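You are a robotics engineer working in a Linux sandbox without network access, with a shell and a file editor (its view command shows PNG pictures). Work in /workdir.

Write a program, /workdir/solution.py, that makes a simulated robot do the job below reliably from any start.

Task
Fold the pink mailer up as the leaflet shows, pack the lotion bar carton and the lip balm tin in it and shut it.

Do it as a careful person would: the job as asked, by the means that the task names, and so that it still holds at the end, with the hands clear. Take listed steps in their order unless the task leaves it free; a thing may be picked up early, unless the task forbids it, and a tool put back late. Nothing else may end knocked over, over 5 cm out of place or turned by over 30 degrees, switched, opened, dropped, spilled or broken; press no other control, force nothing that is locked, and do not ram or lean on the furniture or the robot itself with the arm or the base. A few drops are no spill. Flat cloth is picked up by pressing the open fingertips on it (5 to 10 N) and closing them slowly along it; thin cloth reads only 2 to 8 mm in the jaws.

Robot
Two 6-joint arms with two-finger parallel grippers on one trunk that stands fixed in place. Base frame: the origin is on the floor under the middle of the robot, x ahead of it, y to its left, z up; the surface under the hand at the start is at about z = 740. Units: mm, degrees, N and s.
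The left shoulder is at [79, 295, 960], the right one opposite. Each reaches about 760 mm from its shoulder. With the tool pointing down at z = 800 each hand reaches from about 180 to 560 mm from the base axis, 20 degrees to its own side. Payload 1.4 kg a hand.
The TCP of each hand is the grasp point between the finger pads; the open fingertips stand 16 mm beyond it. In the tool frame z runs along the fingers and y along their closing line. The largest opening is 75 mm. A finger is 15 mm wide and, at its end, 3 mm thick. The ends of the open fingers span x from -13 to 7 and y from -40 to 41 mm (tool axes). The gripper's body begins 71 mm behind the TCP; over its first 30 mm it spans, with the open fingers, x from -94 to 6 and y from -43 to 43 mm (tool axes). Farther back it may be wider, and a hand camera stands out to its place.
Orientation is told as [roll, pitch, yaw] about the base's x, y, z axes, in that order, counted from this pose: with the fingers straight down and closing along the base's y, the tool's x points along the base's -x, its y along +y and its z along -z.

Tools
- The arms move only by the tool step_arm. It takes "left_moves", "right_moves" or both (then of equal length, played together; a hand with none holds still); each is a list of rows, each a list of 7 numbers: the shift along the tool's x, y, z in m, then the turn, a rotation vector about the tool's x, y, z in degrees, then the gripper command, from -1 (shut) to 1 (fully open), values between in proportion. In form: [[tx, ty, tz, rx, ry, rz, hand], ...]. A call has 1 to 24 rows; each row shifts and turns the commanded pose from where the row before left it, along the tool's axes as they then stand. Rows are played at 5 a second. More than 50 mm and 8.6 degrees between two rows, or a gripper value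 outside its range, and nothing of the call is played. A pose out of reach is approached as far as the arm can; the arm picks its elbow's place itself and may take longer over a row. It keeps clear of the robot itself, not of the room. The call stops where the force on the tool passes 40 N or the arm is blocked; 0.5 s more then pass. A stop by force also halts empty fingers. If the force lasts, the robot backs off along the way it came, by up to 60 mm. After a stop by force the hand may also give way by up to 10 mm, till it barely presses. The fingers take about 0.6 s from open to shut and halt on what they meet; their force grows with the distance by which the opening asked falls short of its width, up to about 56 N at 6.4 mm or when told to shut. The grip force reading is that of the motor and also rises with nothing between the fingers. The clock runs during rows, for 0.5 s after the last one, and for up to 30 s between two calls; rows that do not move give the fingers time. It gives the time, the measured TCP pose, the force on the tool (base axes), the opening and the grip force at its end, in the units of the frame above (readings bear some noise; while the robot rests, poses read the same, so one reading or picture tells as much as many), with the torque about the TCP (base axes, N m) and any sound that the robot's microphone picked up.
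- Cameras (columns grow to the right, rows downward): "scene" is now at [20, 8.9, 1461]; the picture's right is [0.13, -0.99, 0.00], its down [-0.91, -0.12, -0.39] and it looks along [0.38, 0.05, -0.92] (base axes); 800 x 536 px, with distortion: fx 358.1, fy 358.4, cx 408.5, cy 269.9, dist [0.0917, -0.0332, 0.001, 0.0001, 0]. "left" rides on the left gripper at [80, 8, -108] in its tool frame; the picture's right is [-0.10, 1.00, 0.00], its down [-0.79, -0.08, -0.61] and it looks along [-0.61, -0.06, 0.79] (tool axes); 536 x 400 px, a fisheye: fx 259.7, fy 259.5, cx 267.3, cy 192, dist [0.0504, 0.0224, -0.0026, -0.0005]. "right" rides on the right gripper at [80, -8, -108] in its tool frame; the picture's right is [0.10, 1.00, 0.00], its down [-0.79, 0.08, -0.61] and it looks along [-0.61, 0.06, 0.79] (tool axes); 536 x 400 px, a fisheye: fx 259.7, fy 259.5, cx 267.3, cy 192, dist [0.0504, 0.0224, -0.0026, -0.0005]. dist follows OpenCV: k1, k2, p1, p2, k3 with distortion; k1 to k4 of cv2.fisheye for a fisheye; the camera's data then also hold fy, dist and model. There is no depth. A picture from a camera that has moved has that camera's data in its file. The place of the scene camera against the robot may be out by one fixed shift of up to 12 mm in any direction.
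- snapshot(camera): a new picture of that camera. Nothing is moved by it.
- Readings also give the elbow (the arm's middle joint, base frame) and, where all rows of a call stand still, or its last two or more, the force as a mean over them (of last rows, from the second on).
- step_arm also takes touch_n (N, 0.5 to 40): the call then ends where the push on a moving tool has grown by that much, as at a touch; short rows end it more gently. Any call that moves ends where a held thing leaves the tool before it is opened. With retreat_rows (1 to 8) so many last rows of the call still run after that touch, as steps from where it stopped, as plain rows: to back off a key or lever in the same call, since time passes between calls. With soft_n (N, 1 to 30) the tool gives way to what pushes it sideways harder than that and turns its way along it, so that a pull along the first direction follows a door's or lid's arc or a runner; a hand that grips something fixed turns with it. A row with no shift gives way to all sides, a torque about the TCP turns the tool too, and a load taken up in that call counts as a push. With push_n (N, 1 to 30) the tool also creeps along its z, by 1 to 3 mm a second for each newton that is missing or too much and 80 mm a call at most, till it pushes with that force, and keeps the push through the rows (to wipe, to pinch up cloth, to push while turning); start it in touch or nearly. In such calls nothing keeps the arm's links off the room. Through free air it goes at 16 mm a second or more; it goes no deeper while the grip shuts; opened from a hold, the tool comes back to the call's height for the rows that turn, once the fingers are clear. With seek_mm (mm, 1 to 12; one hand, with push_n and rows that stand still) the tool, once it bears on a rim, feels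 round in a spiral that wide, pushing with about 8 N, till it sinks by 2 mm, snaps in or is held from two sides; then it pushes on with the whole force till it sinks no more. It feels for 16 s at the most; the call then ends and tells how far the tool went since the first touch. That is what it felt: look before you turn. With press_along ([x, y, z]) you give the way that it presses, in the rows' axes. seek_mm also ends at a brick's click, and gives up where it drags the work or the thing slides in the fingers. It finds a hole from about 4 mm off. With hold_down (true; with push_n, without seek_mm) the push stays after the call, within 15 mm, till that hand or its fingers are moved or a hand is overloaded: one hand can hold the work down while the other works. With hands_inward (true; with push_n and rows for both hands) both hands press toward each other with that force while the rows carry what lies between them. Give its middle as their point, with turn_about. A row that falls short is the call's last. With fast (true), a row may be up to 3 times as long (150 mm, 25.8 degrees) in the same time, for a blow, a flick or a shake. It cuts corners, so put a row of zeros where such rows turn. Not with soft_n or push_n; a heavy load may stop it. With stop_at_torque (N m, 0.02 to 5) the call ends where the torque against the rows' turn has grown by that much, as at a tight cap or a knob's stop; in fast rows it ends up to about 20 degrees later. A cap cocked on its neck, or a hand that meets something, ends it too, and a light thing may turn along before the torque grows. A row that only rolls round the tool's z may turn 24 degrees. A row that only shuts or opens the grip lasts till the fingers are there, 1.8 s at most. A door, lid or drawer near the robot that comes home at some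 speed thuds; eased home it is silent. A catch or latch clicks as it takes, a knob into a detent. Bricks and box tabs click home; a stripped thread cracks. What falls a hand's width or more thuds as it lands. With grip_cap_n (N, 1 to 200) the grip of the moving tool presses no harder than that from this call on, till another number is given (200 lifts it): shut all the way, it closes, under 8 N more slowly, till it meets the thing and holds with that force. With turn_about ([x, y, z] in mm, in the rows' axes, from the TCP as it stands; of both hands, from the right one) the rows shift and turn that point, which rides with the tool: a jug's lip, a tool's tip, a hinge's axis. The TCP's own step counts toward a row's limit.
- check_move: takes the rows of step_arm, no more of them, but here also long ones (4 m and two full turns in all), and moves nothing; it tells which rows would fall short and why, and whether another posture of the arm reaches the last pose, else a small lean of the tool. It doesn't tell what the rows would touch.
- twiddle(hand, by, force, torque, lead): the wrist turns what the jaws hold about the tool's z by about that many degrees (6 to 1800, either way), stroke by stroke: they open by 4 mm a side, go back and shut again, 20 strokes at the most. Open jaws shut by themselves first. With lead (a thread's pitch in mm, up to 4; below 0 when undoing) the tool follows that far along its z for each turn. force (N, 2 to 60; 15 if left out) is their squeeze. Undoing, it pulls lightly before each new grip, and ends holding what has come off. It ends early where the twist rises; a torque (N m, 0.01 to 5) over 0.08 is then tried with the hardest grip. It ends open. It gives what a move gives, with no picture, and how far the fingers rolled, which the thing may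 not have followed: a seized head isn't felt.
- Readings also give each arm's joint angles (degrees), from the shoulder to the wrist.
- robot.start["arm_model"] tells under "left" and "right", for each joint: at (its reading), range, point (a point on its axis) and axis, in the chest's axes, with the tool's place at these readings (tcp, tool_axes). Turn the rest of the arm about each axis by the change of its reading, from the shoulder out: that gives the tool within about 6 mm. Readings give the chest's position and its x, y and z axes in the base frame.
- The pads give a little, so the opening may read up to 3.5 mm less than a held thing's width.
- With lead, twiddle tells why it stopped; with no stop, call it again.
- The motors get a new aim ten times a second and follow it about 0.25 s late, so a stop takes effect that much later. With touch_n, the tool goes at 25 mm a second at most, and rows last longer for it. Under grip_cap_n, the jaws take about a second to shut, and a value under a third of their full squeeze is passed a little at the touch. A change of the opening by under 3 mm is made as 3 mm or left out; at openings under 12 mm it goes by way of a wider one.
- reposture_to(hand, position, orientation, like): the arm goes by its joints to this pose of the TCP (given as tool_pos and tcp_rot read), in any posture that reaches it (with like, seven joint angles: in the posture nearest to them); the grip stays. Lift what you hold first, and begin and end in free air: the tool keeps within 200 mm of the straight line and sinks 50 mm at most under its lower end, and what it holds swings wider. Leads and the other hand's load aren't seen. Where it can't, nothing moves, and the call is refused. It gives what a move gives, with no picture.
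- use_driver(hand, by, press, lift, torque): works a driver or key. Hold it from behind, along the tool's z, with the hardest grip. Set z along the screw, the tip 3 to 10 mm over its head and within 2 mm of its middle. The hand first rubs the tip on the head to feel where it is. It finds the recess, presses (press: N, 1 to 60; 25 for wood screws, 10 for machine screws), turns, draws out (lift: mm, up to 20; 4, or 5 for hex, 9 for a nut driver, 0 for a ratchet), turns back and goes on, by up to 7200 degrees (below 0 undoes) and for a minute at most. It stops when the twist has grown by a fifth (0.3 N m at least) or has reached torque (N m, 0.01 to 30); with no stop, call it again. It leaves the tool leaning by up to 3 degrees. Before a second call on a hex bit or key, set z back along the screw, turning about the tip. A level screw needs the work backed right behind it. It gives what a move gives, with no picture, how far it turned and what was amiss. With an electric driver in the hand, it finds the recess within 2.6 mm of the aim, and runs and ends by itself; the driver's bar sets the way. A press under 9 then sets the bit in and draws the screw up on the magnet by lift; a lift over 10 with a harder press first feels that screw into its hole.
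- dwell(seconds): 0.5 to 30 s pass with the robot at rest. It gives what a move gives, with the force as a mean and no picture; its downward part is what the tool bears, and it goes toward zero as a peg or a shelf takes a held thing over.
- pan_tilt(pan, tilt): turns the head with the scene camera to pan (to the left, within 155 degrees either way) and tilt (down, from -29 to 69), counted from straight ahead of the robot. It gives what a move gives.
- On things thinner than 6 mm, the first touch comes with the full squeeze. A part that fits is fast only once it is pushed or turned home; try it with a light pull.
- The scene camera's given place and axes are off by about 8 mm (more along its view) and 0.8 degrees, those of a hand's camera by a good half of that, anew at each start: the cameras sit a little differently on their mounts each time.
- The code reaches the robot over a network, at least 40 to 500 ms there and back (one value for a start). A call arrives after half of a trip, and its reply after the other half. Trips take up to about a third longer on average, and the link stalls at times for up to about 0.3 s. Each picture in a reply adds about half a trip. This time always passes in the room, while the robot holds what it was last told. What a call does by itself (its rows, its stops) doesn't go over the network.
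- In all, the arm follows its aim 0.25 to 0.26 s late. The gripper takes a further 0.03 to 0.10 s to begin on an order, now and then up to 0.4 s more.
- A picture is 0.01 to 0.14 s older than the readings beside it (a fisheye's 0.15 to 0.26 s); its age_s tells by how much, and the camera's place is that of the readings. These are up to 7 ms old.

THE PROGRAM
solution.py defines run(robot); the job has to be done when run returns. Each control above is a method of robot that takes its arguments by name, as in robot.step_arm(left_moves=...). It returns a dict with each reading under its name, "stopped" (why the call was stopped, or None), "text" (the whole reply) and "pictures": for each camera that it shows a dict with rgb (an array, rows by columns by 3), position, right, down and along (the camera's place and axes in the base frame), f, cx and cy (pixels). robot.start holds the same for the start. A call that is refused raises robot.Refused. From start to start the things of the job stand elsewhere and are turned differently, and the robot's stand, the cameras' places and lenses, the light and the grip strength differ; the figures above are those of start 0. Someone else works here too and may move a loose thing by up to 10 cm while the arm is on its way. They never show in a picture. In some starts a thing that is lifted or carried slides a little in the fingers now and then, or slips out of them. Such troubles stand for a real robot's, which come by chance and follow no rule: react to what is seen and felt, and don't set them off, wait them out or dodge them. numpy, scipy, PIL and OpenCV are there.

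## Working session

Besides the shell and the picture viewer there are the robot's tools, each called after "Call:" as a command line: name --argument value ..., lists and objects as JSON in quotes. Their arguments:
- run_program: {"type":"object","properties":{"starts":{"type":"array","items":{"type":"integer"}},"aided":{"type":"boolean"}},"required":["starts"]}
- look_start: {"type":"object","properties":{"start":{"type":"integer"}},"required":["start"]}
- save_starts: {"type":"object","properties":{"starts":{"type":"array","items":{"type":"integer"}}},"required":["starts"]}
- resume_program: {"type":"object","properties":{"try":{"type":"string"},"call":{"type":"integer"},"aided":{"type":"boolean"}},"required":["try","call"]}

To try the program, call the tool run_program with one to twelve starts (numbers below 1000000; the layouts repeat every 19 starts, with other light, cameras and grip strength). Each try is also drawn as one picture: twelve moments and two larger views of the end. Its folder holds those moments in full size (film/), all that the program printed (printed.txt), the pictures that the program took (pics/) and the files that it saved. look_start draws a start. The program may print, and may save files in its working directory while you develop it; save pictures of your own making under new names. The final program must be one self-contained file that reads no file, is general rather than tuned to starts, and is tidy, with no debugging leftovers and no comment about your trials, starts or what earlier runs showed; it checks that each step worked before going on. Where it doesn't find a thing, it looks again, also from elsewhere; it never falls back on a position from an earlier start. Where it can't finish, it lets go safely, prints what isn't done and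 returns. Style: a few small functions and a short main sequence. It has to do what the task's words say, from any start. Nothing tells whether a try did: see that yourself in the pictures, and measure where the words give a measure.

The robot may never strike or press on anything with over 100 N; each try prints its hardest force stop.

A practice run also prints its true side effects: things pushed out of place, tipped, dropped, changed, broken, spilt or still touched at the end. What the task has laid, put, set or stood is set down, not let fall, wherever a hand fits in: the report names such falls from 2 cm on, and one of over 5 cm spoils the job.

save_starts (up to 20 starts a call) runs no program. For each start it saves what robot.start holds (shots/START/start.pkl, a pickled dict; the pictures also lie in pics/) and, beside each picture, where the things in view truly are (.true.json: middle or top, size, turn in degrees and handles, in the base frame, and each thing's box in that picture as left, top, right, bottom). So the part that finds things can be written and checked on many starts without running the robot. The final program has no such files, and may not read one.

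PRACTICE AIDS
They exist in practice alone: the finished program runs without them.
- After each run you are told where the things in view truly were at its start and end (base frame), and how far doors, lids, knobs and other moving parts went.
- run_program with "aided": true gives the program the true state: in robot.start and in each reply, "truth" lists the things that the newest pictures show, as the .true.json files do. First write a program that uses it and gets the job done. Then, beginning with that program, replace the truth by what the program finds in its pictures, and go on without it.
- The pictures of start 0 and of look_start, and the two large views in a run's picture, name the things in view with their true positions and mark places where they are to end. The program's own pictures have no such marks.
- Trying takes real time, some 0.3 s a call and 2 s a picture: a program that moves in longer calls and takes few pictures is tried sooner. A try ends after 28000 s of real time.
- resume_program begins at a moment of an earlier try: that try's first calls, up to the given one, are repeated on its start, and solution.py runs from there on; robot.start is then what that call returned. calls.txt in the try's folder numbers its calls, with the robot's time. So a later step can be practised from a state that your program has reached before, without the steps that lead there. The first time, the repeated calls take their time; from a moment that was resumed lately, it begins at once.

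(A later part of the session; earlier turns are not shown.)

View /tmp/leaf.png

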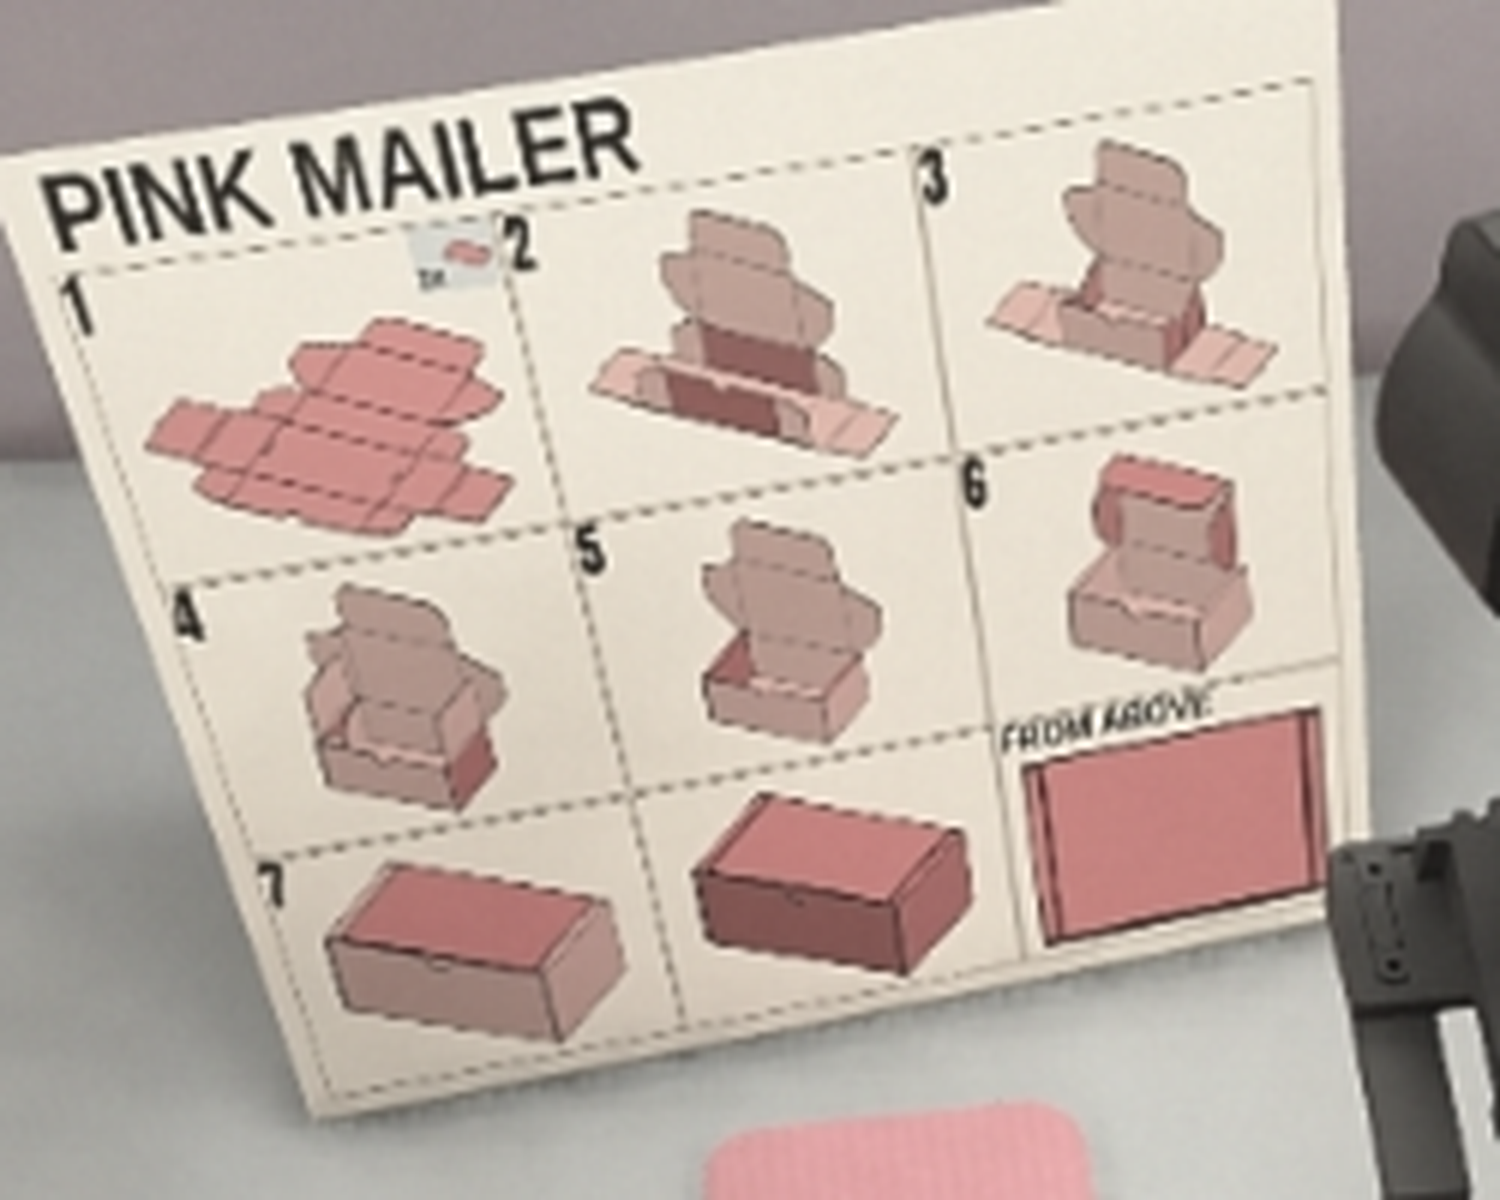

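```bash
cd /workdir; cat > solution.py <<'E'
import numpy as np, os, time, sys
from scipy.spatial.transform import Rotation as Rot
def run(robot):
    print(os.getcwd(), os.listdir('.'), sys.version)
    print([a for a in dir(robot) if not a.startswith('_')])
    print(robot.start.keys())
    def show(r):
        print(r['time'], r['left_tool_pos'], r['left_tcp_rot'], r['left_contact_force'], r['left_joint angles'], r['stopped'], list(r.get('pictures',{}).keys()), 'truth' in r)
    t=time.time()
    r=robot.step_arm(left_moves=[[0,0,0,0,0,0,1]]); print(r['text']); print(r.keys()); show(r)
    for i in range(3):
        show(robot.step_arm(left_moves=[[0,0,0,0,0,0,1]]))
    print('t',time.time()-t)
    show(robot.step_arm(left_moves=[[0,-0.04,0,0,0,0,1]]*10))
    for i in range(2):
        show(robot.step_arm(left_moves=[[0,0,0,0,0,0,1]]))
    show(robot.step_arm(left_moves=[[0,0,0.02,0,0,0,1]]*5))
    for i in range(6):
        show(robot.step_arm(left_moves=[[0,0,0.002,0,0,0,1]]))
    for i in range(6):
        show(robot.step_arm(left_moves=[[0,0,-0.002,0,0,0,1]]))
    for i in range(6):
        show(robot.step_arm(left_moves=[[0,0.002,0,0,0,0,1]]))
    for i in range(6):
        show(robot.step_arm(left_moves=[[0.002,0,0,0,0,0,1]]))
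    print('t',time.time()-t)
    r=robot.snapshot(camera='left'); print(r.keys(), r['text']); print(r.get('truth'))
    r=robot.snapshot(camera='scene'); print(r.keys(), r['text']); print(r.get('truth'))
    print('t',time.time()-t)
    print(robot.check_move(left_moves=[[0,0,0,0,40,0,1],[0,0,0,0,-80,0,1]]))
E
```

```text
(no output)
```

Call:
run_program --starts '[3]' --aided true

```text
start 3: the program ran to its end; ended at 30 s after 35 calls; force stops 0; side effects: none; picture: runs/002_start3/film.png
truly, at the start (base frame, mm): pink mailer middle [383.0, 40.0, 741.0], turned -87.0 degrees; lotion bar carton middle [511.0, 355.0, 749.0], turned -98.0 degrees; pink mailer inside top [387.0, 40.0, 743.0], turned -87.0 degrees; lip balm tin middle [510.0, -287.0, 748.0], turned -111.0 degrees; pink mailer right inner wall middle [392.0, -146.0, 741.0], turned to -0.0 degrees (shut 90.0, open 0.0); pink mailer left inner wall middle [375.0, 225.0, 741.0], turned to -0.0 degrees (shut 90.0, open 0.0); pink mailer right wall top middle [390.0, -113.0, 741.0], turned to -0.0 degrees (shut 90.0, open 0.0); pink mailer left wall top middle [376.0, 192.0, 741.0], turned to -0.0 degrees (shut 90.0, open 0.0); pink mailer right front ear middle [308.0, -72.0, 741.0], turned to -0.0 degrees (shut 90.0, open 0.0); pink mailer right outer wall middle [389.0, -79.0, 741.0], turned to -0.0 degrees (shut 90.0, open 0.0)
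truly, at the end (base frame, mm): pink mailer middle [383.0, 40.0, 741.0], turned -87.0 degrees; lotion bar carton middle [511.0, 355.0, 749.0], turned -98.0 degrees; pink mailer inside top [387.0, 40.0, 743.0], turned -87.0 degrees; lip balm tin middle [510.0, -287.0, 748.0], turned -111.0 degrees; pink mailer left front ear middle [298.0, 143.0, 741.0], turned to -0.0 degrees (shut 90.0, open 0.0); pink mailer left outer wall middle [378.0, 159.0, 741.0], turned to -0.0 degrees (shut 90.0, open 0.0); pink mailer left wall top middle [376.0, 192.0, 741.0], turned to -0.0 degrees (shut 90.0, open 0.0); pink mailer left inner wall middle [375.0, 225.0, 741.0], turned to -0.0 degrees (shut 90.0, open 0.0); pink mailer front wall middle [302.0, 36.0, 741.0], turned to -0.0 degrees (shut 90.0, open 0.0); pink mailer left back ear middle [459.0, 151.0, 741.0], turned to 0.0 degrees (shut 90.0, open 0.0); pink mailer back wall middle [465.0, 43.0, 741.0], turned to -0.0 degrees (shut 90.0, open 0.0); pink mailer right front ear middle [308.0, -72.0, 741.0], turned to -0.0 degrees (shut 90.0, open 0.0); pink mailer left lid wing middle [541.0, 146.0, 741.0], turned to 0.0 degrees (shut 90.0, open 0.0); pink mailer right outer wall middle [389.0, -79.0, 741.0], turned to -0.0 degrees (shut 90.0, open 0.0); pink mailer lid middle [546.0, 47.0, 741.0], turned to -0.0 degrees (shut 90.0, open 0.0); pink mailer right back ear middle [469.0, -64.0, 741.0], turned to 0.0 degrees (shut 90.0, open 0.0)
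truly, parts that move: pink mailer right inner wall turns from 90 (shut) to 0 (open) degrees: -0 at the start, -0 to -0 on the way, -0 at the end; pink mailer left inner wall turns from 90 (shut) to 0 (open) degrees: -0 at the start, -0 to -0 on the way, -0 at the end; pink mailer right wall top turns from 90 (shut) to 0 (open) degrees: -0 at the start, -0 to -0 on the way, -0 at the end; pink mailer left wall top turns from 90 (shut) to 0 (open) degrees: -0 at the start, -0 to -0 on the way, -0 at the end; pink mailer right front ear turns from 90 (shut) to 0 (open) degrees: -0 at the start, -0 to -0 on the way, -0 at the end; pink mailer right outer wall turns from 90 (shut) to 0 (open) degrees: -0 at the start, -0 to -0 on the way, -0 at the end; pink mailer left front ear turns from 90 (shut) to 0 (open) degrees: -0 at the start, -0 to -0 on the way, -0 at the end; pink mailer left outer wall turns from 90 (shut) to 0 (open) degrees: -0 at the start, -0 to -0 on the way, -0 at the end
oot_top_z': [740.0, 757.0]}, {'name': 'pink mailer left front ear', 'centre': [298.0, 143.0, 741.0], 'handles': [[301.0, 160.0, 741.0]], 'moves': 'turns', 'axis': [1.0, 0.05, 0.0], 'pivot': [297.0, 121.0, 741.0], 'now': -0.0, 'shut_open': [90.0, 0.0]}, {'name': 'pink mailer left outer wall', 'centre': [378.0, 159.0, 741.0], 'moves': 'turns', 'axis': [1.0, 0.05, 0.0], 'pivot': [379.0, 128.0, 741.0], 'now': -0.0, 'shut_open': [90.0, 0.0]}, {'name': 'pink mailer left wall top', 'centre': [376.0, 192.0, 741.0], 'moves': 'turns', 'axis': [1.0, 0.05, 0.0], 'pivot': [376.0, 189.0, 741.0], 'now': -0.0, 'shut_open': [90.0, 0.0]}, {'name': 'pink mailer left inner wall', 'centre': [375.0, 225.0, 741.0], 'handles': [[373.0, 248.0, 741.0]], 'moves': 'turns', 'axis': [1.0, 0.05, 0.0], 'pivot': [376.0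, 196.0, 741.0], 'now': -0.0, 'shut_open': [90.0, 0.0]}, {'name': 'pink mailer front wall', 'centre': [302.0, 36.0, 741.0], 'moves': 'turns', 'axis': [-0.05, 1.0, 0.0], 'pivot': [332.0, 37.0, 741.0], 'now': -0.0, 'shut_open': [90.0, 0.0]}, {'name': 'pink mailer left back ear', 'centre': [459.0, 151.0, 741.0], 'handles': [[454.0, 167.0, 741.0]], 'moves': 'turns', 'axis': [1.0, 0.05, 0.0], 'pivot': [462.0, 128.0, 741.0], 'now': 0.0, 'shut_open': [90.0, 0.0]}, {'name': 'pink mailer back wall', 'centre': [465.0, 43.0, 741.0], 'moves': 'turns', 'axis': [0.05, -1.0, 0.0], 'pivot': [435.0, 42.0, 741.0], 'now': -0.0, 'shut_open': [90.0, 0.0]}, {'name': 'pink mailer right front ear', 'centre': [308.0, -72.0, 741.0], 'handles': [[312.0, -88.0, 741.0]], 'moves': 'turns', 'axis': [-1.0, -0.05, 0.0], 'pivot': [305.0, -49.0, 741.0], 'now': -0.0, 'shut_open': [90.0, 0.0]}, {'name': 'pink mailer left lid wing', 'centre': [541.0, 146.0, 741.0], 'handles': [[550.0, 169.0, 741.0]], 'moves': 'turns', 'axis': [1.0, 0.05, 0.0], 'pivot': [540.0, 124.0, 741.0], 'now': 0.0, 'shut_open': [90.0, 0.0]}, {'name': 'pink mailer right outer wall', 'centre': [389.0, -79.0, 741.0], 'moves': 'turns', 'axis': [-1.0, -0.05, 0.0], 'pivot': [387.0, -49.0, 741.0], 'now': -0.0, 'shut_open': [90.0, 0.0]}, {'name': 'pink mailer lid', 'centre': [546.0, 47.0, 741.0], 'moves': 'turns', 'axis': [0.05, -1.0, 0.0], 'pivot': [496.0, 45.0, 741.0], 'now': -0.0, 'shut_open': [90.0, 0.0]}, {'name': 'pink mailer right back ear', 'centre': [469.0, -64.0, 741.0], 'handles': [[466.0, -81.0, 741.0]], 'moves': 'turns', 'axis': [-1.0, -0.05, 0.0], 'pivot': [470.0, -41.0, 741.0], 'now': 0.0, 'shut_open': [90.0, 0.0]}], 'pictures': {}}
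```

```bash
cd /workdir; ls -R runs | head -40; cut -c1-400 runs/002_start3/printed.txt | head -90; head -5 runs/002_start3/calls.txt
```

```text
runs:
002_start3

runs/002_start3:
calls.txt
film
film.png
pics
printed.txt
solution.py

runs/002_start3/film:
00_0s.png
01_6s.png
02_6s.png
03_12s.png
04_18s.png
05_18s.png
06_23s.png
07_23s.png
08_28s.png
09_30s.png
10_30s.png
11_30s.png

runs/002_start3/pics:
000_left.json
000_left.png
000_right.json
000_right.png
000_scene.json
000_scene.png
038_left.json
038_left.png
039_scene.json
039_scene.png
/workdir/runs/002_start3 ['.link', 'solution.py', 'printed.txt', 'pics'] 3.13.15 (main, Aug  5 2026, 12:25:43) [GCC 15.3.0]
['Refused', 'start']
dict_keys(['stopped', 'text', 'time', 'left_tool_pos', 'left_tcp_rot', 'left_contact_force', 'left_moment', 'left_grip_width', 'left_gripper_force', 'left_joint angles', 'left_elbow', 'right_tool_pos', 'right_tcp_rot', 'right_contact_force', 'right_moment', 'right_grip_width', 'right_gripper_force', 'right_joint angles', 'right_elbow', 'chest position', 'chest axes', 'head pan, tilt', 'truth', 'pi
time: 0.8
left_tool_pos: [304.8, 548.4, 952.0]
left_tcp_rot: [0.8, 0.0, 0.8]
left_contact_force: [-0.3, 1.2, 1.4]
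left_mean force: [0.28, -0.1, -0.15]
left_moment: [-0.01, -0.01, -0.01]
left_grip_width: 75.0
left_gripper_force: 0.0
left_joint angles: [-40.5, 24.0, 0.0, 81.8, 73.7, 90.7, -39.7]
left_elbow: [157.0, 382.9, 1200.9]
right_tool_pos: [274.7, -444.8, 977.2]
right_tcp_rot: [0.2, 1.0, -0.6]
right_contact_force: [0.1, 0.1, 0.0]
right_mean force: [-0.31, 0.26, -0.29]
right_moment: [-0.01, 0.02, 0.01]
right_grip_width: 75.0
right_gripper_force: 0.1
right_joint angles: [-29.1, 6.3, 0.0, 98.8, 76.0, 90.3, -28.6]
right_elbow: [103.0, -323.9, 1221.8]
left joints allow a turn about the tool's z of: [80.0, -160.0]
chest position: [0.0, 0.0, 959.9]
chest axes: [[1.0, 0.0, 0.0], [0.0, 1.0, 0.0], [0.0, 0.0, 1.0]]
head pan, tilt: [3.0, 61.5]
dict_keys(['stopped', 'text', 'time', 'left_tool_pos', 'left_tcp_rot', 'left_contact_force', 'left_mean force', 'left_moment', 'left_grip_width', 'left_gripper_force', 'left_joint angles', 'left_elbow', 'right_tool_pos', 'right_tcp_rot', 'right_contact_force', 'right_mean force', 'right_moment', 'right_grip_width', 'right_gripper_force', 'right_joint angles', 'right_elbow', "left joints allow a tu
0.8 [304.8, 548.4, 952.0] [0.8, 0.0, 0.8] [-0.3, 1.2, 1.4] [-40.5, 24.0, 0.0, 81.8, 73.7, 90.7, -39.7] None [] True
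1.7 [304.8, 548.4, 952.0] [0.8, 0.0, 0.8] [-0.4, 1.1, -0.2] [-40.5, 24.0, 0.0, 81.8, 73.7, 90.7, -39.7] None [] True
2.5 [304.8, 548.4, 952.0] [0.8, 0.0, 0.8] [-0.2, 0.1, 0.5] [-40.5, 24.0, 0.0, 81.8, 73.7, 90.7, -39.7] None [] True
3.4 [304.8, 548.4, 952.0] [0.8, 0.0, 0.8] [0.9, 0.7, 0.0] [-40.5, 24.0, 0.0, 81.8, 73.7, 90.7, -39.7] None [] True
t 1.8963942527770996
6.0 [309.1, 147.4, 947.2] [-0.3, -0.2, -1.1] [-1.9, 0.9, -0.6] [27.6, 12.9, 0.0, 97.7, 69.1, 89.9, 26.4] None [] True
6.8 [307.1, 147.4, 947.6] [0.1, 0.1, 0.2] [-2.4, 1.2, -1.9] [27.6, 12.9, 0.0, 97.6, 69.7, 90.0, 27.8] None [] True
7.7 [307.2, 147.3, 947.6] [0.1, 0.1, 0.2] [-3.1, 0.9, -2.1] [27.6, 12.9, 0.0, 97.6, 69.7, 90.0, 27.8] None [] True
9.3 [307.2, 147.1, 853.4] [0.3, 0.5, 0.3] [0.8, 0.3, 1.0] [27.7, 19.2, 0.0, 111.9, 49.4, 90.0, 28.0] None [] True
10.1 [311.5, 145.4, 852.1] [-0.3, -0.6, 0.4] [0.0, 0.8, 1.8] [27.6, 19.3, 0.0, 112.0, 48.1, 90.0, 28.0] None [] True
11.0 [311.6, 145.6, 849.9] [-0.3, -0.6, 0.4] [-0.1, -0.3, 1.5] [27.6, 19.5, 0.0, 112.2, 47.7, 90.0, 28.0] None [] True
11.8 [312.7, 144.7, 847.8] [-0.3, -0.6, 0.4] [0.2, -0.5, 1.2] [27.6, 19.9, 0.0, 112.2, 47.2, 90.0, 28.0] None [] True
12.6 [311.9, 145.1, 845.7] [-0.3, -0.6, 0.4] [-0.9, -0.2, 0.8] [27.6, 19.9, 0.0, 112.7, 46.7, 90.0, 28.0] None [] True
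13.4 [312.3, 145.1, 844.2] [-0.3, -0.6, 0.4] [-0.4, -0.3, 1.4] [27.6, 20.2, 0.0, 112.8, 46.4, 90.0, 28.0] None [] True
14.3 [312.3, 145.0, 842.3] [-0.3, -0.6, 0.4] [-0.2, -0.7, 1.9] [27.6, 20.4, 0.0, 112.9, 46.0, 90.0, 28.0] None [] True
15.1 [312.6, 145.2, 842.2] [-0.3, -0.6, 0.5] [-0.2, 0.6, 0.7] [27.5, 20.4, 0.0, 112.9, 46.0, 90.0, 28.0] None [] True
15.9 [312.5, 145.3, 842.2] [-0.3, -0.6, 0.5] [0.2, -1.0, 1.3] [27.5, 20.4, 0.0, 112.9, 46.0, 90.0, 28.0] None [] True
16.8 [312.1, 145.6, 842.3] [-0.2, -0.5, 0.5] [-0.7, -0.5, 1.1] [27.5, 20.4, 0.0, 112.9, 46.2, 90.0, 28.0] None [] True
17.6 [310.7, 146.3, 842.7] [0.0, -0.2, 0.5] [0.5, 0.1, -0.4] [27.5, 20.4, 0.0, 112.9, 46.5, 90.0, 28.0] None [] True
18.5 [308.8, 147.4, 843.2] [0.2, 0.3, 0.5] [0.0, 0.1, -1.4] [27.5, 20.4, 0.0, 112.9, 47.1, 90.0, 28.0] None [] True
19.3 [308.0, 148.0, 843.4] [0.3, 0.5, 0.5] [-0.3, -0.7, -0.9] [27.5, 20.4, 0.0, 112.9, 47.3, 90.0, 28.0] None [] True
20.2 [308.0, 148.9, 843.5] [0.4, 0.6, 0.7] [0.8, -0.6, -1.4] [27.3, 20.4, 0.0, 112.9, 47.4, 90.0, 27.9] None [] True
21.0 [308.9, 149.9, 843.4] [0.4, 0.6, 0.9] [0.9, -0.2, -0.9] [27.0, 20.4, 0.0, 112.9, 47.4, 90.1, 27.9] None [] True
21.8 [309.5, 151.4, 843.6] [0.4, 0.6, 1.1] [0.8, -1.7, -0.6] [26.7, 20.4, 0.0, 112.9, 47.4, 90.1, 27.8] None [] True
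22.7 [310.4, 153.2, 843.5] [0.4, 0.6, 1.1] [2.2, -1.6, -1.9] [26.4, 20.4, 0.0, 112.9, 47.4, 90.1, 27.5] None [] True
23.5 [310.4, 155.4, 842.7] [0.4, 0.7, 1.1] [2.6, -2.0, -1.1] [26.0, 20.3, 0.0, 113.0, 47.4, 90.1, 27.1] None [] True
24.4 [311.1, 157.1, 843.2] [0.4, 0.6, 1.1] [2.0, -0.9, -0.7] [25.8, 20.2, 0.0, 113.1, 47.4, 90.1, 26.8] None [] True
25.2 [308.9, 158.1, 842.8] [0.5, 0.8, 1.0] [2.1, -1.7, -0.7] [25.8, 20.0, 0.0, 113.6, 47.4, 90.1, 26.8] None [] True
26.0 [306.3, 159.2, 842.9] [0.6, 1.0, 1.0] [1.8, -1.6, -0.2] [25.8, 19.7, 0.0, 114.1, 47.4, 90.1, 26.8] None [] True
26.9 [303.2, 160.2, 842.5] [0.7, 1.2, 0.9] [3.5, -1.2, 0.3] [25.9, 19.3, 0.0, 114.8, 47.3, 90.1, 26.8] None [] True
27.7 [301.9, 160.5, 842.5] [0.7, 1.2, 0.9] [2.5, -2.2, -2.1] [25.9, 19.1, 0.0, 115.1, 47.3, 90.1, 26.8] None [] True
28.6 [299.8, 161.0, 842.6] [0.7, 1.2, 0.8] [2.9, -1.1, -0.2] [26.0, 18.6, 0.0, 115.6, 47.2, 90.1, 26.8] None [] True
29.4 [298.4, 161.6, 843.3] [0.7, 1.2, 0.8] [1.7, -0.5, -0.6] [26.1, 18.2, 0.0, 116.1, 47.1, 90.1, 26.8] None [] True
t 17.718037843704224
dict_keys(['stopped', 'text', 'taken', 'truth', 'pictures']) taken
[{'name': 'pink mailer', 'centre': [383.0, 40.0, 741.0], 'size': [176.0, 103.0, 3.0], 'yaw': -87.0, 'tilt': 0, 'foot_top_z': [740.0, 743.0]}, {'name': 'lotion bar carton', 'centre': [511.0, 355.0, 749.0], 'size': [78.0, 48.0, 19.0], 'yaw': -98.0, 'tilt': 0, 'foot_top_z': [740.0, 759.0]}, {'name': 'pink mailer inside', 'top': [387.0, 40.0, 743.0], 'size': [132.0, 76.0], 'yaw': -87.0}, {'name': 'lip
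dict_keys(['stopped', 'text', 'taken', 'truth', 'pictures']) taken
[{'name': 'pink mailer', 'centre': [383.0, 40.0, 741.0], 'size': [176.0, 103.0, 3.0], 'yaw': -87.0, 'tilt': 0, 'foot_top_z': [740.0, 743.0]}, {'name': 'lotion bar carton', 'centre': [511.0, 355.0, 749.0], 'size': [78.0, 48.0, 19.0], 'yaw': -98.0, 'tilt': 0, 'foot_top_z': [740.0, 759.0]}, {'name': 'pink mailer inside', 'top': [387.0, 40.0, 743.0], 'size': [132.0, 76.0], 'yaw': -87.0}, {'name': 'lip
t 19.29408311843872
{'stopped': None, 'text': 'every row is in reach', 'every row is in reach': '', 'truth': [{'name': 'pink mailer', 'centre': [383.0, 40.0, 741.0], 'size': [176.0, 103.0, 3.0], 'yaw': -87.0, 'tilt': 0, 'foot_top_z': [740.0, 743.0]}, {'name': 'lotion bar carton', 'centre': [511.0, 355.0, 749.0], 'size': [78.0, 48.0, 19.0], 'yaw': -98.0, 'tilt': 0, 'foot_top_z': [740.0, 759.0]}, {'name': 'pink mailer 
1 0.8 s step_arm
2 1.7 s step_arm
3 2.5 s step_arm
4 3.4 s step_arm
5 6.0 s step_arm
```

View /workdir/runs/002_start3/film.png

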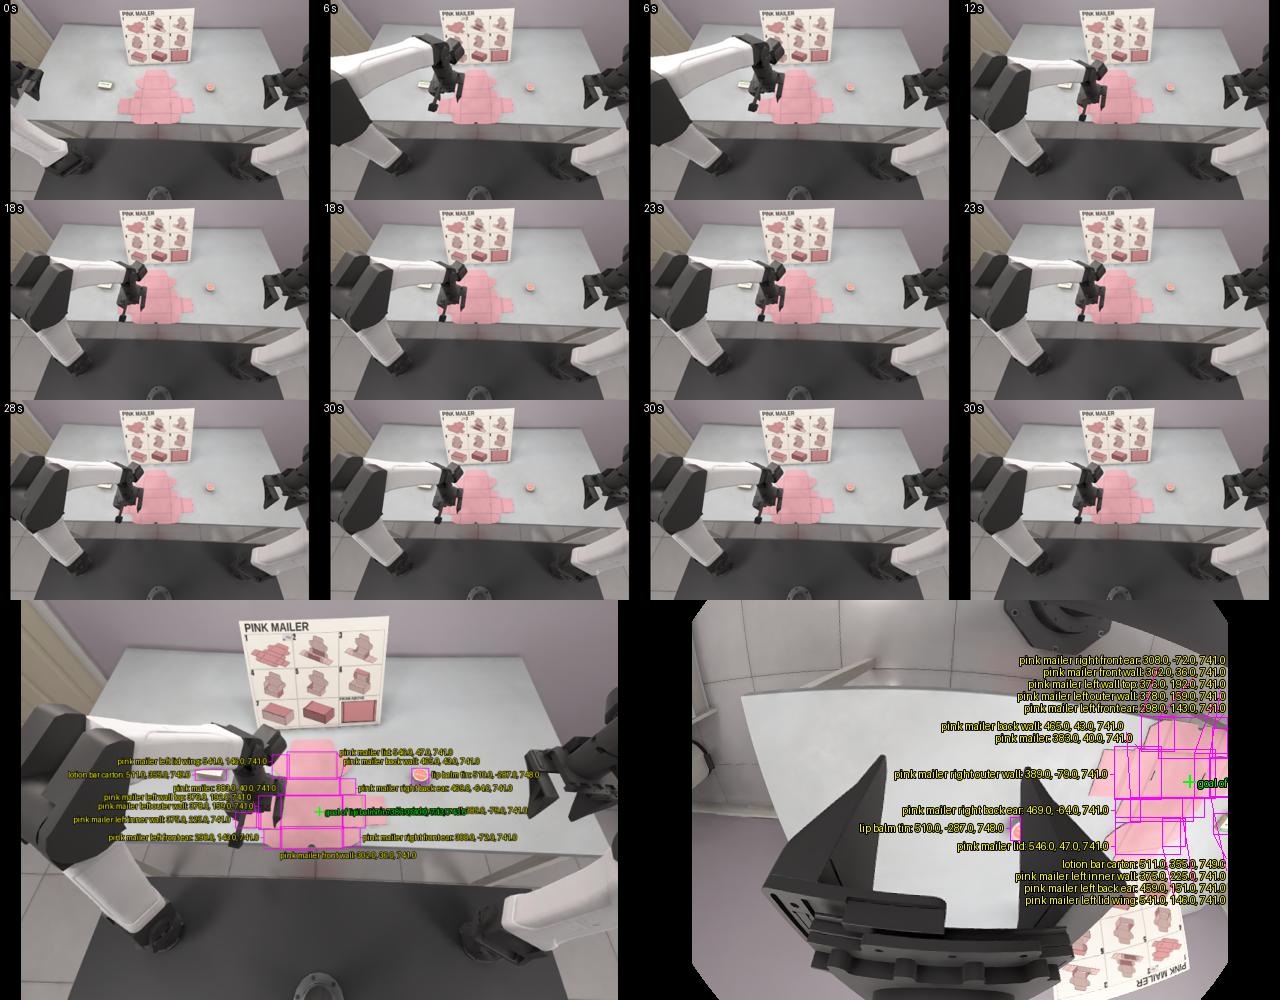

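```bash
mkdir -p /workdir/dev; cd /workdir/dev; cat > kin.py <<'E'
import numpy as np, cv2
from scipy.spatial.transform import Rotation as Rot
DOWN=np.diag([-1.,1.,-1.])
IDX=[0,1,3,4,5,6]
def rotv(v): return cv2.Rodrigues(np.asarray(v,float))[0]
def logR(R): return Rot.from_matrix(R).as_rotvec()
def pose(p,R=np.eye(3)):
    T=np.eye(4); T[:3,:3]=R; T[:3,3]=p; return T
def rpy(r): return Rot.from_euler('xyz',r,degrees=True).as_matrix()@DOWN
def to_rpy(R): return Rot.from_matrix(R@DOWN).as_euler('xyz',degrees=True)
def read_pose(r,s): return pose(r[s+'_tool_pos'],rpy(r[s+'_tcp_rot']))
def read_q(r,s): return np.array(r[s+'_joint angles'])[IDX]
inv=np.linalg.inv
def tf(T,P): return np.asarray(P,float)@T[:3,:3].T+T[:3,3]
class Kin:
    def __init__(s,start,side):
        m=start['arm_model'][side]
        C=pose(start['chest position'],np.array(start['chest axes']).T)
        s.q0=np.array(m['at'])[IDX]; s.lim=np.array(m['range'])[IDX]
        s.pt=tf(C,np.array(m['point'])[IDX]); ax=np.array(m['axis'])[IDX]@C[:3,:3].T
        s.ax=ax/np.linalg.norm(ax,axis=1)[:,None]
        s.T0=C@pose(m['tcp'],Rot.from_matrix(np.array(m['tool_axes']).T).as_matrix())
    def fk(s,q,jac=False):
        T=np.eye(4); A=[];P=[]
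        for a,p,d in zip(s.ax,s.pt,np.radians(q-s.q0)):
            A.append(T[:3,:3]@a); P.append(tf(T,p))
            R=rotv(a*d); T=T@pose(p-R@p,R)
        T=T@s.T0
        if not jac: return T
        A=np.array(A);P=np.array(P)
        return T,np.vstack([np.cross(A,T[:3,3]-P).T,A.T])*np.pi/180,P
    def ik(s,T,q):
        q=np.array(q,float); W=np.array([1,1,1,200,200,200.])
        for i in range(60):
            F,J,_=s.fk(q,True)
            e=np.r_[T[:3,3]-F[:3,3],logR(T[:3,:3]@F[:3,:3].T)]*W
            if np.linalg.norm(e)<0.02: break
            J=J*W[:,None]
            d=np.linalg.solve(J.T@J+1e-3*np.eye(6),J.T@e)
            q=np.clip(q+d*min(1,20/np.abs(d).max()),s.lim[:,0],s.lim[:,1])
        return q,np.linalg.norm(e)
E
python3 - <<'E'
import pickle,numpy as np,re,ast
from kin import *
d=pickle.load(open('../shots/3/start.pkl','rb'))
K=Kin(d,'left')
np.set_printoptions(precision=2,suppress=True)
for l in open('../runs/002_start3/printed.txt'):
    m=re.findall(r'\[[^\]]*\]',l)
    if re.match(r'\d+\.\d \[',l):
        p,r,f,q=[np.array(ast.literal_eval(x)) for x in m[:4]]
        T=K.fk(q[IDX]); print(T[:3,3]-p,np.degrees(logR(T[:3,:3]@rpy(r).T)))
for s in range(5):
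  d=pickle.load(open(f'../shots/{s}/start.pkl','rb'))
  for side in ('left','right'):
    K=Kin(d,side); T,J,P=K.fk(np.array([0,0,90,90,90,0.]),True); print(side,T[:3,3],to_rpy(T[:3,:3]),P.ravel())
    c=d['pictures'][side]; print('   cam',(inv(read_pose(d,side))@pose(c['position'],np.array([c['right'],c['down'],c['along']]).T))[:3].T.ravel(),c['f'],c['cx'],c['cy'],c['dist'])
E
```

```text
[ 0.01  0.37 -0.16] [0.05 0.07 0.  ]
[ 0.01  0.37 -0.16] [0.05 0.07 0.  ]
[ 0.01  0.37 -0.16] [0.05 0.07 0.  ]
[ 0.01  0.37 -0.16] [0.05 0.07 0.  ]
[-0.21  0.14 -0.49] [ 0.08 -0.02 -0.1 ]
[ 0.1   0.27 -0.15] [-0.01  0.08  0.  ]
[ 0.    0.37 -0.15] [-0.01  0.08  0.  ]
[-0.11 -0.09 -0.  ] [-0.06 -0.05  0.  ]
[-0.03 -0.11 -0.38] [0.02 0.08 0.  ]
[-0.09 -0.33 -0.04] [0.02 0.08 0.  ]
[-0.02 -0.05 -0.18] [-0.03 -0.01  0.  ]
[-0.15  0.04 -0.01] [-0.03 -0.01  0.  ]
[-0.53  0.03 -0.46] [0.02 0.08 0.  ]
[ 0.03 -0.16 -0.09] [-0.03 -0.01  0.  ]
[0.   0.08 0.01] [-0.03 -0.01  0.  ]
[ 0.1  -0.02  0.01] [-0.03 -0.01  0.  ]
[-0.24  0.07  0.03] [-0.04  0.06  0.  ]
[ 0.04 -0.05 -0.17] [-0.09  0.03  0.  ]
[-0.29  0.01 -0.26] [-0.01  0.06  0.  ]
[-0.23 -0.21 -0.32] [-0.02  0.03  0.  ]
[-0.08  0.03 -0.34] [-0.07  0.02 -0.1 ]
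[-0.06  0.59 -0.28] [ 0.02 -0.02  0.  ]
[ 0.12  0.47 -0.48] [ 0.02 -0.02  0.  ]
[-0.01  0.21 -0.38] [ 0.01 -0.02  0.  ]
[0.61 0.26 0.59] [ 0.01 -0.12  0.  ]
[ 0.02 -0.15  0.25] [ 0.01 -0.02 -0.1 ]
[-0.28  0.06  0.04] [0.04 0.05 0.  ]
[ 0.    0.08 -0.2 ] [0.03 0.03 0.  ]
[-0.05  0.07 -0.17] [0.02 0.01 0.01]
[-0.11  0.43 -0.17] [0.06 0.1  0.01]
[0.16 0.28 0.4 ] [0.02 0.01 0.01]
[-0.45  0.12 -0.1 ] [ 0.02  0.01 -0.09]
left [ 281.13  300.07 1043.61] [-0.   -0.01  0.03] [  60.08  300.02  919.     80.04  300.03  959.9    80.05  299.95 1223.94
  325.05  300.14 1283.93  364.58  300.2  1209.93  325.02  300.12 1174.62]
   cam [  -0.1     1.      0.     -0.79   -0.08   -0.61   -0.61   -0.06    0.79
   79.19    7.5  -107.67] 259.7 267.3 192.0 [ 0.05  0.02 -0.   -0.  ]
right [ 281.35 -299.88 1043.55] [-0.   -0.    0.02] [  60.32 -299.98  919.     80.34 -299.94  959.9    80.28 -299.9  1223.91
  325.3  -299.89 1283.87  364.76 -299.86 1209.91  325.3  -299.91 1174.57]
   cam [   0.1     1.      0.     -0.79    0.08   -0.61   -0.61    0.06    0.79
   79.15   -6.77 -106.99] 259.7 267.3 192.0 [ 0.05  0.02 -0.   -0.  ]
left [ 280.93  300.15 1043.66] [-0.01 -0.01  0.01] [  59.9   300.1   919.     79.86  300.1   959.9    79.88  300.11 1223.87
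  324.89  300.08 1283.95  364.41  300.14 1209.92  324.87  300.17 1174.65]
   cam [  -0.1     1.      0.     -0.79   -0.08   -0.61   -0.61   -0.06    0.79
   79.98    8.17 -107.68] 259.7 267.3 192.0 [ 0.05  0.02 -0.   -0.  ]
right [ 280.9  -299.89 1043.6 ] [ 0.01 -0.01  0.  ] [  59.9  -299.9   919.     79.9  -299.87  959.9    79.89 -299.9  1223.86
  324.89 -299.88 1283.92  364.43 -299.92 1209.88  324.96 -299.88 1174.61]
   cam [   0.1     1.      0.     -0.79    0.08   -0.61   -0.61    0.06    0.79
   80.56   -8.37 -107.1 ] 259.7 267.3 192.0 [ 0.05  0.02 -0.   -0.  ]
left [ 281.11  300.39 1043.81] [-0.   -0.    0.02] [  60.08  300.32  919.2    80.07  300.29  960.1    80.03  300.32 1224.12
  325.07  300.37 1284.16  364.54  300.41 1210.19  325.09  300.43 1174.83]
   cam [  -0.1     1.      0.     -0.79   -0.08   -0.61   -0.61   -0.06    0.79
   79.91    8.28 -107.52] 259.7 267.3 192.0 [ 0.05  0.02 -0.   -0.  ]
right [ 281.33 -299.6  1043.78] [-0.   -0.01  0.03] [  60.32 -299.68  919.2    80.35 -299.67  960.1    80.38 -299.63 1224.13
  325.35 -299.52 1284.07  364.9  -299.53 1210.1   325.38 -299.55 1174.77]
   cam [   0.1     1.      0.     -0.79    0.08   -0.61   -0.61    0.06    0.79
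   80.95   -8.17 -106.89] 259.7 267.3 192.0 [ 0.05  0.02 -0.   -0.  ]
left [ 281.02  300.05 1043.59] [-0.  0.  0.] [  60.    300.    919.     80.    300.02  959.9    80.04  299.92 1223.9
  325.06  299.99 1283.84  364.5   299.96 1209.9   325.01  300.01 1174.63]
   cam [  -0.1     1.     -0.     -0.79   -0.08   -0.61   -0.61   -0.06    0.79
   79.42    7.61 -107.5 ] 259.7 267.3 192.0 [ 0.05  0.02 -0.   -0.  ]
right [ 281.08 -300.01 1043.67] [-0.   -0.01 -0.  ] [  60.   -300.    919.     80.01 -299.95  959.9    79.97 -299.96 1223.87
  324.99 -299.94 1283.91  364.46 -299.97 1209.9   325.02 -300.03 1174.69]
   cam [   0.1     1.     -0.     -0.79    0.08   -0.61   -0.61    0.06    0.79
   79.     -7.53 -107.16] 259.7 267.3 192.0 [ 0.05  0.02 -0.   -0.  ]
left [ 281.    300.   1043.67] [-0.    0.01  0.  ] [  60.    300.    919.1    80.03  299.99  960.     80.02  299.97 1224.01
  325.08  299.97 1283.98  364.5   299.98 1210.01  324.99  300.02 1174.68]
   cam [  -0.1     1.     -0.     -0.79   -0.08   -0.61   -0.61   -0.06    0.79
   79.26    7.61 -107.38] 259.7 267.3 192.0 [ 0.05  0.02 -0.   -0.  ]
right [ 281.   -300.05 1043.69] [ 0.   -0.    0.01] [  60.   -300.    919.1    80.03 -299.98  960.     79.99 -299.99 1224.01
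  325.01 -299.91 1283.97  364.46 -299.97 1210.01  324.99 -300.02 1174.66]
   cam [   0.1     0.99    0.     -0.79    0.08   -0.61   -0.61    0.06    0.79
   79.4    -6.57 -106.85] 259.7 267.3 192.0 [ 0.05  0.02 -0.   -0.  ]
```

```bash
cd /workdir/dev; cat > kin.py <<'E'
import numpy as np, cv2
from scipy.spatial.transform import Rotation as Rot
np.set_printoptions(precision=2,suppress=True,linewidth=170)
DOWN=np.diag([-1.,1.,-1.])
IDX=[0,1,3,4,5,6]
LIM=np.array([[-148,173],[-88,118],[2,175],[-88,88],[2,178],[-118,118.]])
SG={'left':-1,'right':1}
inv=np.linalg.inv; norm=np.linalg.norm
def rotv(v): return cv2.Rodrigues(np.radians(np.asarray(v,float)))[0]
def logR(R): return Rot.from_matrix(R).as_rotvec(degrees=True)
def Rx(a): return rotv([a,0,0])
def Ry(a): return rotv([0,a,0])
def Rz(a): return rotv([0,0,a])
def pose(p,R=np.eye(3)):
    T=np.eye(4); T[:3,:3]=R; T[:3,3]=p; return T
def rpy(r): return Rot.from_euler('xyz',r,degrees=True).as_matrix()@DOWN
def to_rpy(R): return Rot.from_matrix(R[:3,:3]@DOWN).as_euler('xyz',degrees=True)
def read_pose(r,s): return pose(r[s+'_tool_pos'],rpy(r[s+'_tcp_rot']))
def read_q(r,s): return np.array(r[s+'_joint angles'])[IDX]
def tf(T,P): return np.asarray(P,float)@T[:3,:3].T+T[:3,3]
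def fk(side,q,links=False):
    s=SG[side]; Y=Rz(s*q[0])
    a=np.array([60,-300*s,960.])+Y@[20,0,0]
    b=a+Y@Ry(q[1])@[0,0,264]
    c=b+Y@Ry(q[1]+q[2]-90)@[245,0,60]
    P=Y@Ry(q[1]+q[2]+q[3]-180)
    w=c+P@[0,0,-74]
    R=P@Rx(-s*(q[4]-90))@Rz(-s*q[5])@DOWN
    T=pose(w+R@[44,0,166.3],R)
    return (T,np.array([a,b,c,w])) if links else T
def ik(side,T):
    s=SG[side]; R=T[:3,:3]
    w=T[:3,3]-R@[44,0,166.3]-[60,-300*s,960]
    yaw=np.degrees(np.arctan2(w[1],w[0]))
    p,r,z=Rot.from_matrix(Rz(-yaw)@R@DOWN).as_euler('YXZ',degrees=True)
    c=Rz(-yaw)@w-[20,0,0]-Ry(p)@[0,0,-74]
    L=np.hypot(245,60); d=norm(c)
    cs=(d*d-264**2-L*L)/(2*264*L)
    if abs(cs)>1: return np.full(6,np.nan)
    e=np.arccos(cs)
    q2=np.degrees(np.arctan2(c[0],c[2])-np.arctan2(L*np.sin(e),264+L*np.cos(e)))
    q3=np.degrees(e+np.arctan2(60,245))
    return np.array([s*yaw,q2,q3,p+180-q2-q3,90-s*r,-s*z])
def jac(side,q):
    T=fk(side,q); J=np.zeros((6,6))
    for i in range(6):
        F=fk(side,q+np.eye(6)[i]*.01); J[:,i]=np.r_[F[:3,3]-T[:3,3],logR(F[:3,:3]@T[:3,:3].T)]/.01
    return J
def cam_pose(c):
    return pose(c['position'],Rot.from_matrix(np.array([c['right'],c['down'],c['along']]).T).as_matrix())
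def project(c,Pc):
    Pc=np.asarray(Pc,float); x,y,z=Pc[...,0],Pc[...,1],Pc[...,2]; k=c['dist']
    if c['model']=='fisheye':
        r=np.hypot(x,y)+1e-9; t=np.arctan2(r,z); t2=np.minimum(t*t,2.6)
        s=t*(1+t2*(k[0]+t2*(k[1]+t2*(k[2]+t2*k[3]))))/r; a,b=x*s,y*s
    else:
        x,y=x/z,y/z; r2=x*x+y*y; s=1+r2*(k[0]+r2*(k[1]+r2*k[4]))
        a=x*s+2*k[2]*x*y+k[3]*(r2+2*x*x); b=y*s+k[2]*(r2+2*y*y)+2*k[3]*x*y
    return np.stack([c['f']*a+c['cx'],c['fy']*b+c['cy']],-1)
def rays(c,px):
    K=np.array([[c['f'],0,c['cx']],[0,c['fy'],c['cy']],[0,0,1.]]); px=np.asarray(px,float).reshape(-1,1,2)
    f=cv2.fisheye.undistortPoints if c['model']=='fisheye' else cv2.undistortPoints
    n=f(px,K,np.array(c['dist'],float)).reshape(-1,2); d=np.c_[n,np.ones(len(n))]
    return d/norm(d,axis=1)[:,None]
def lerp(A,B,t):
    return pose(A[:3,3]*(1-t)+B[:3,3]*t,A[:3,:3]@rotv(t*logR(A[:3,:3].T@B[:3,:3])))
E
cat > bot0.py <<'E'
from kin import *
import pickle
class Bot:
    def __init__(b,robot):
        b.robot=robot; b.r=robot.start; b.log=[]; b.pics=[]
        b.cmd={s:read_pose(b.r,s) for s in SG}; b.g={s:b.r[s+'_grip_width']/37.5-1 for s in SG}
        b.truth={}; b.upd(b.r)
    def upd(b,r):
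        for t in r.get('truth',[]): b.truth[t['name'].replace('pink mailer ','')]=t
    def raw(b,paths,**kw):
        n=max(len(p) for p in paths.values())
        for i in range(0,n,24):
            a={}
            for s,p in paths.items():
                rows=[]
                for j in range(i,min(n,i+24)):
                    T=p[min(j,len(p)-1)]; D=inv(b.cmd[s])@T; b.cmd[s]=T
                    rows.append([*(D[:3,3]/1000),*logR(D[:3,:3]),b.g[s]])
                a[s+'_moves']=[[float(x) for x in r] for r in rows]
            b.r=b.robot.step_arm(**a,**kw); b.upd(b.r)
            b.log.append(dict(r={k:v for k,v in b.r.items() if k not in('pictures','text')},cmd=dict(b.cmd),paths={s:p[i:i+24] for s,p in paths.items()}))
            if b.r['stopped']: print('STOP',b.r['stopped']); break
        return b.r
    def go(b,v=30,w=6,hold=1,**T):
        n=1
        for s in T:
            D=inv(b.cmd[s])@T[s]; n=max(n,int(np.ceil(max(norm(D[:3,3])/v,norm(logR(D[:3,:3]))/w))))
        return b.raw({s:[lerp(b.cmd[s],T[s],min(1,(i+1)/n)) for i in range(n+hold)] for s in T})
    def snap(b,cam):
        r=b.robot.snapshot(camera=cam); b.upd(r); c=dict(r['pictures'][cam]); c['cam']=cam
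        c['r']={k:v for k,v in b.r.items() if k not in('pictures','text','truth','scene','left','right')}; c['truth']=r.get('truth'); b.pics.append(c); return c
    def M(b):
        m=b.truth['pink mailer']; return pose([*m['centre'][:2],740],Rz(m['yaw']+90))
    def save(b): pickle.dump((b.log,b.pics),open('log.pkl','wb'))
E
python3 - <<'E'
import pickle
from kin import *
for s in range(3):
  d=pickle.load(open(f'../shots/{s}/start.pkl','rb'))
  for side in SG: print(ik(side,read_pose(d,side))-read_q(d,side), (fk(side,read_q(d,side))-read_pose(d,side))[:3,3])
E
cd ..; cat > solution.py <<'E'
import sys; sys.path.insert(0,'/workdir/dev')
from bot0 import *
def run(robot):
    b=Bot(robot); M=b.M(); rng=np.random.default_rng(0)
    home=dict(b.cmd)
    b.snap('scene')
    for s in SG:
        k=0
        while k<22:
            R=Rx(rng.uniform(-30,30))@Ry(rng.uniform(-45,15))@Rz(rng.uniform(-60,60)+30*SG[s])
            T=M@pose([rng.uniform(-30,130),rng.uniform(-120,120),rng.uniform(50,170)],R@DOWN)
            q=ik(s,T)
            if not (np.all(q>LIM[:,0]+8) and np.all(q<LIM[:,1]-8)): continue
            k+=1
            b.go(**{s:T}); q1=read_q(b.r,s)
            b.go(**{s:T}); print(s,q,q1-q,read_q(b.r,s)-q,b.r[s+'_contact_force'])
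            b.snap(s)
            if k%4==0: b.snap('scene')
        b.go(**{s:home[s]})
    b.save()
E
```

```text
[-0.05 -0.07  0.12 -0.04 -0.04  0.05] [ 0.3  -0.18  0.13]
[-0.02 -0.01 -0.03  0.01 -0.07 -0.02] [-0.02 -0.09 -0.17]
[ 0.07  0.04 -0.01 -0.01  0.03 -0.03] [-0.25  0.11  0.11]
[-0.07  0.04 -0.1   0.03 -0.07 -0.07] [-0.05  0.36 -0.14]
[ 0.02 -0.03  0.04 -0.06  0.02  0.02] [-0.04  0.04  0.08]
[-0.03  0.09 -0.08  0.06 -0.03 -0.03] [-0.15 -0.04  0.09]
```

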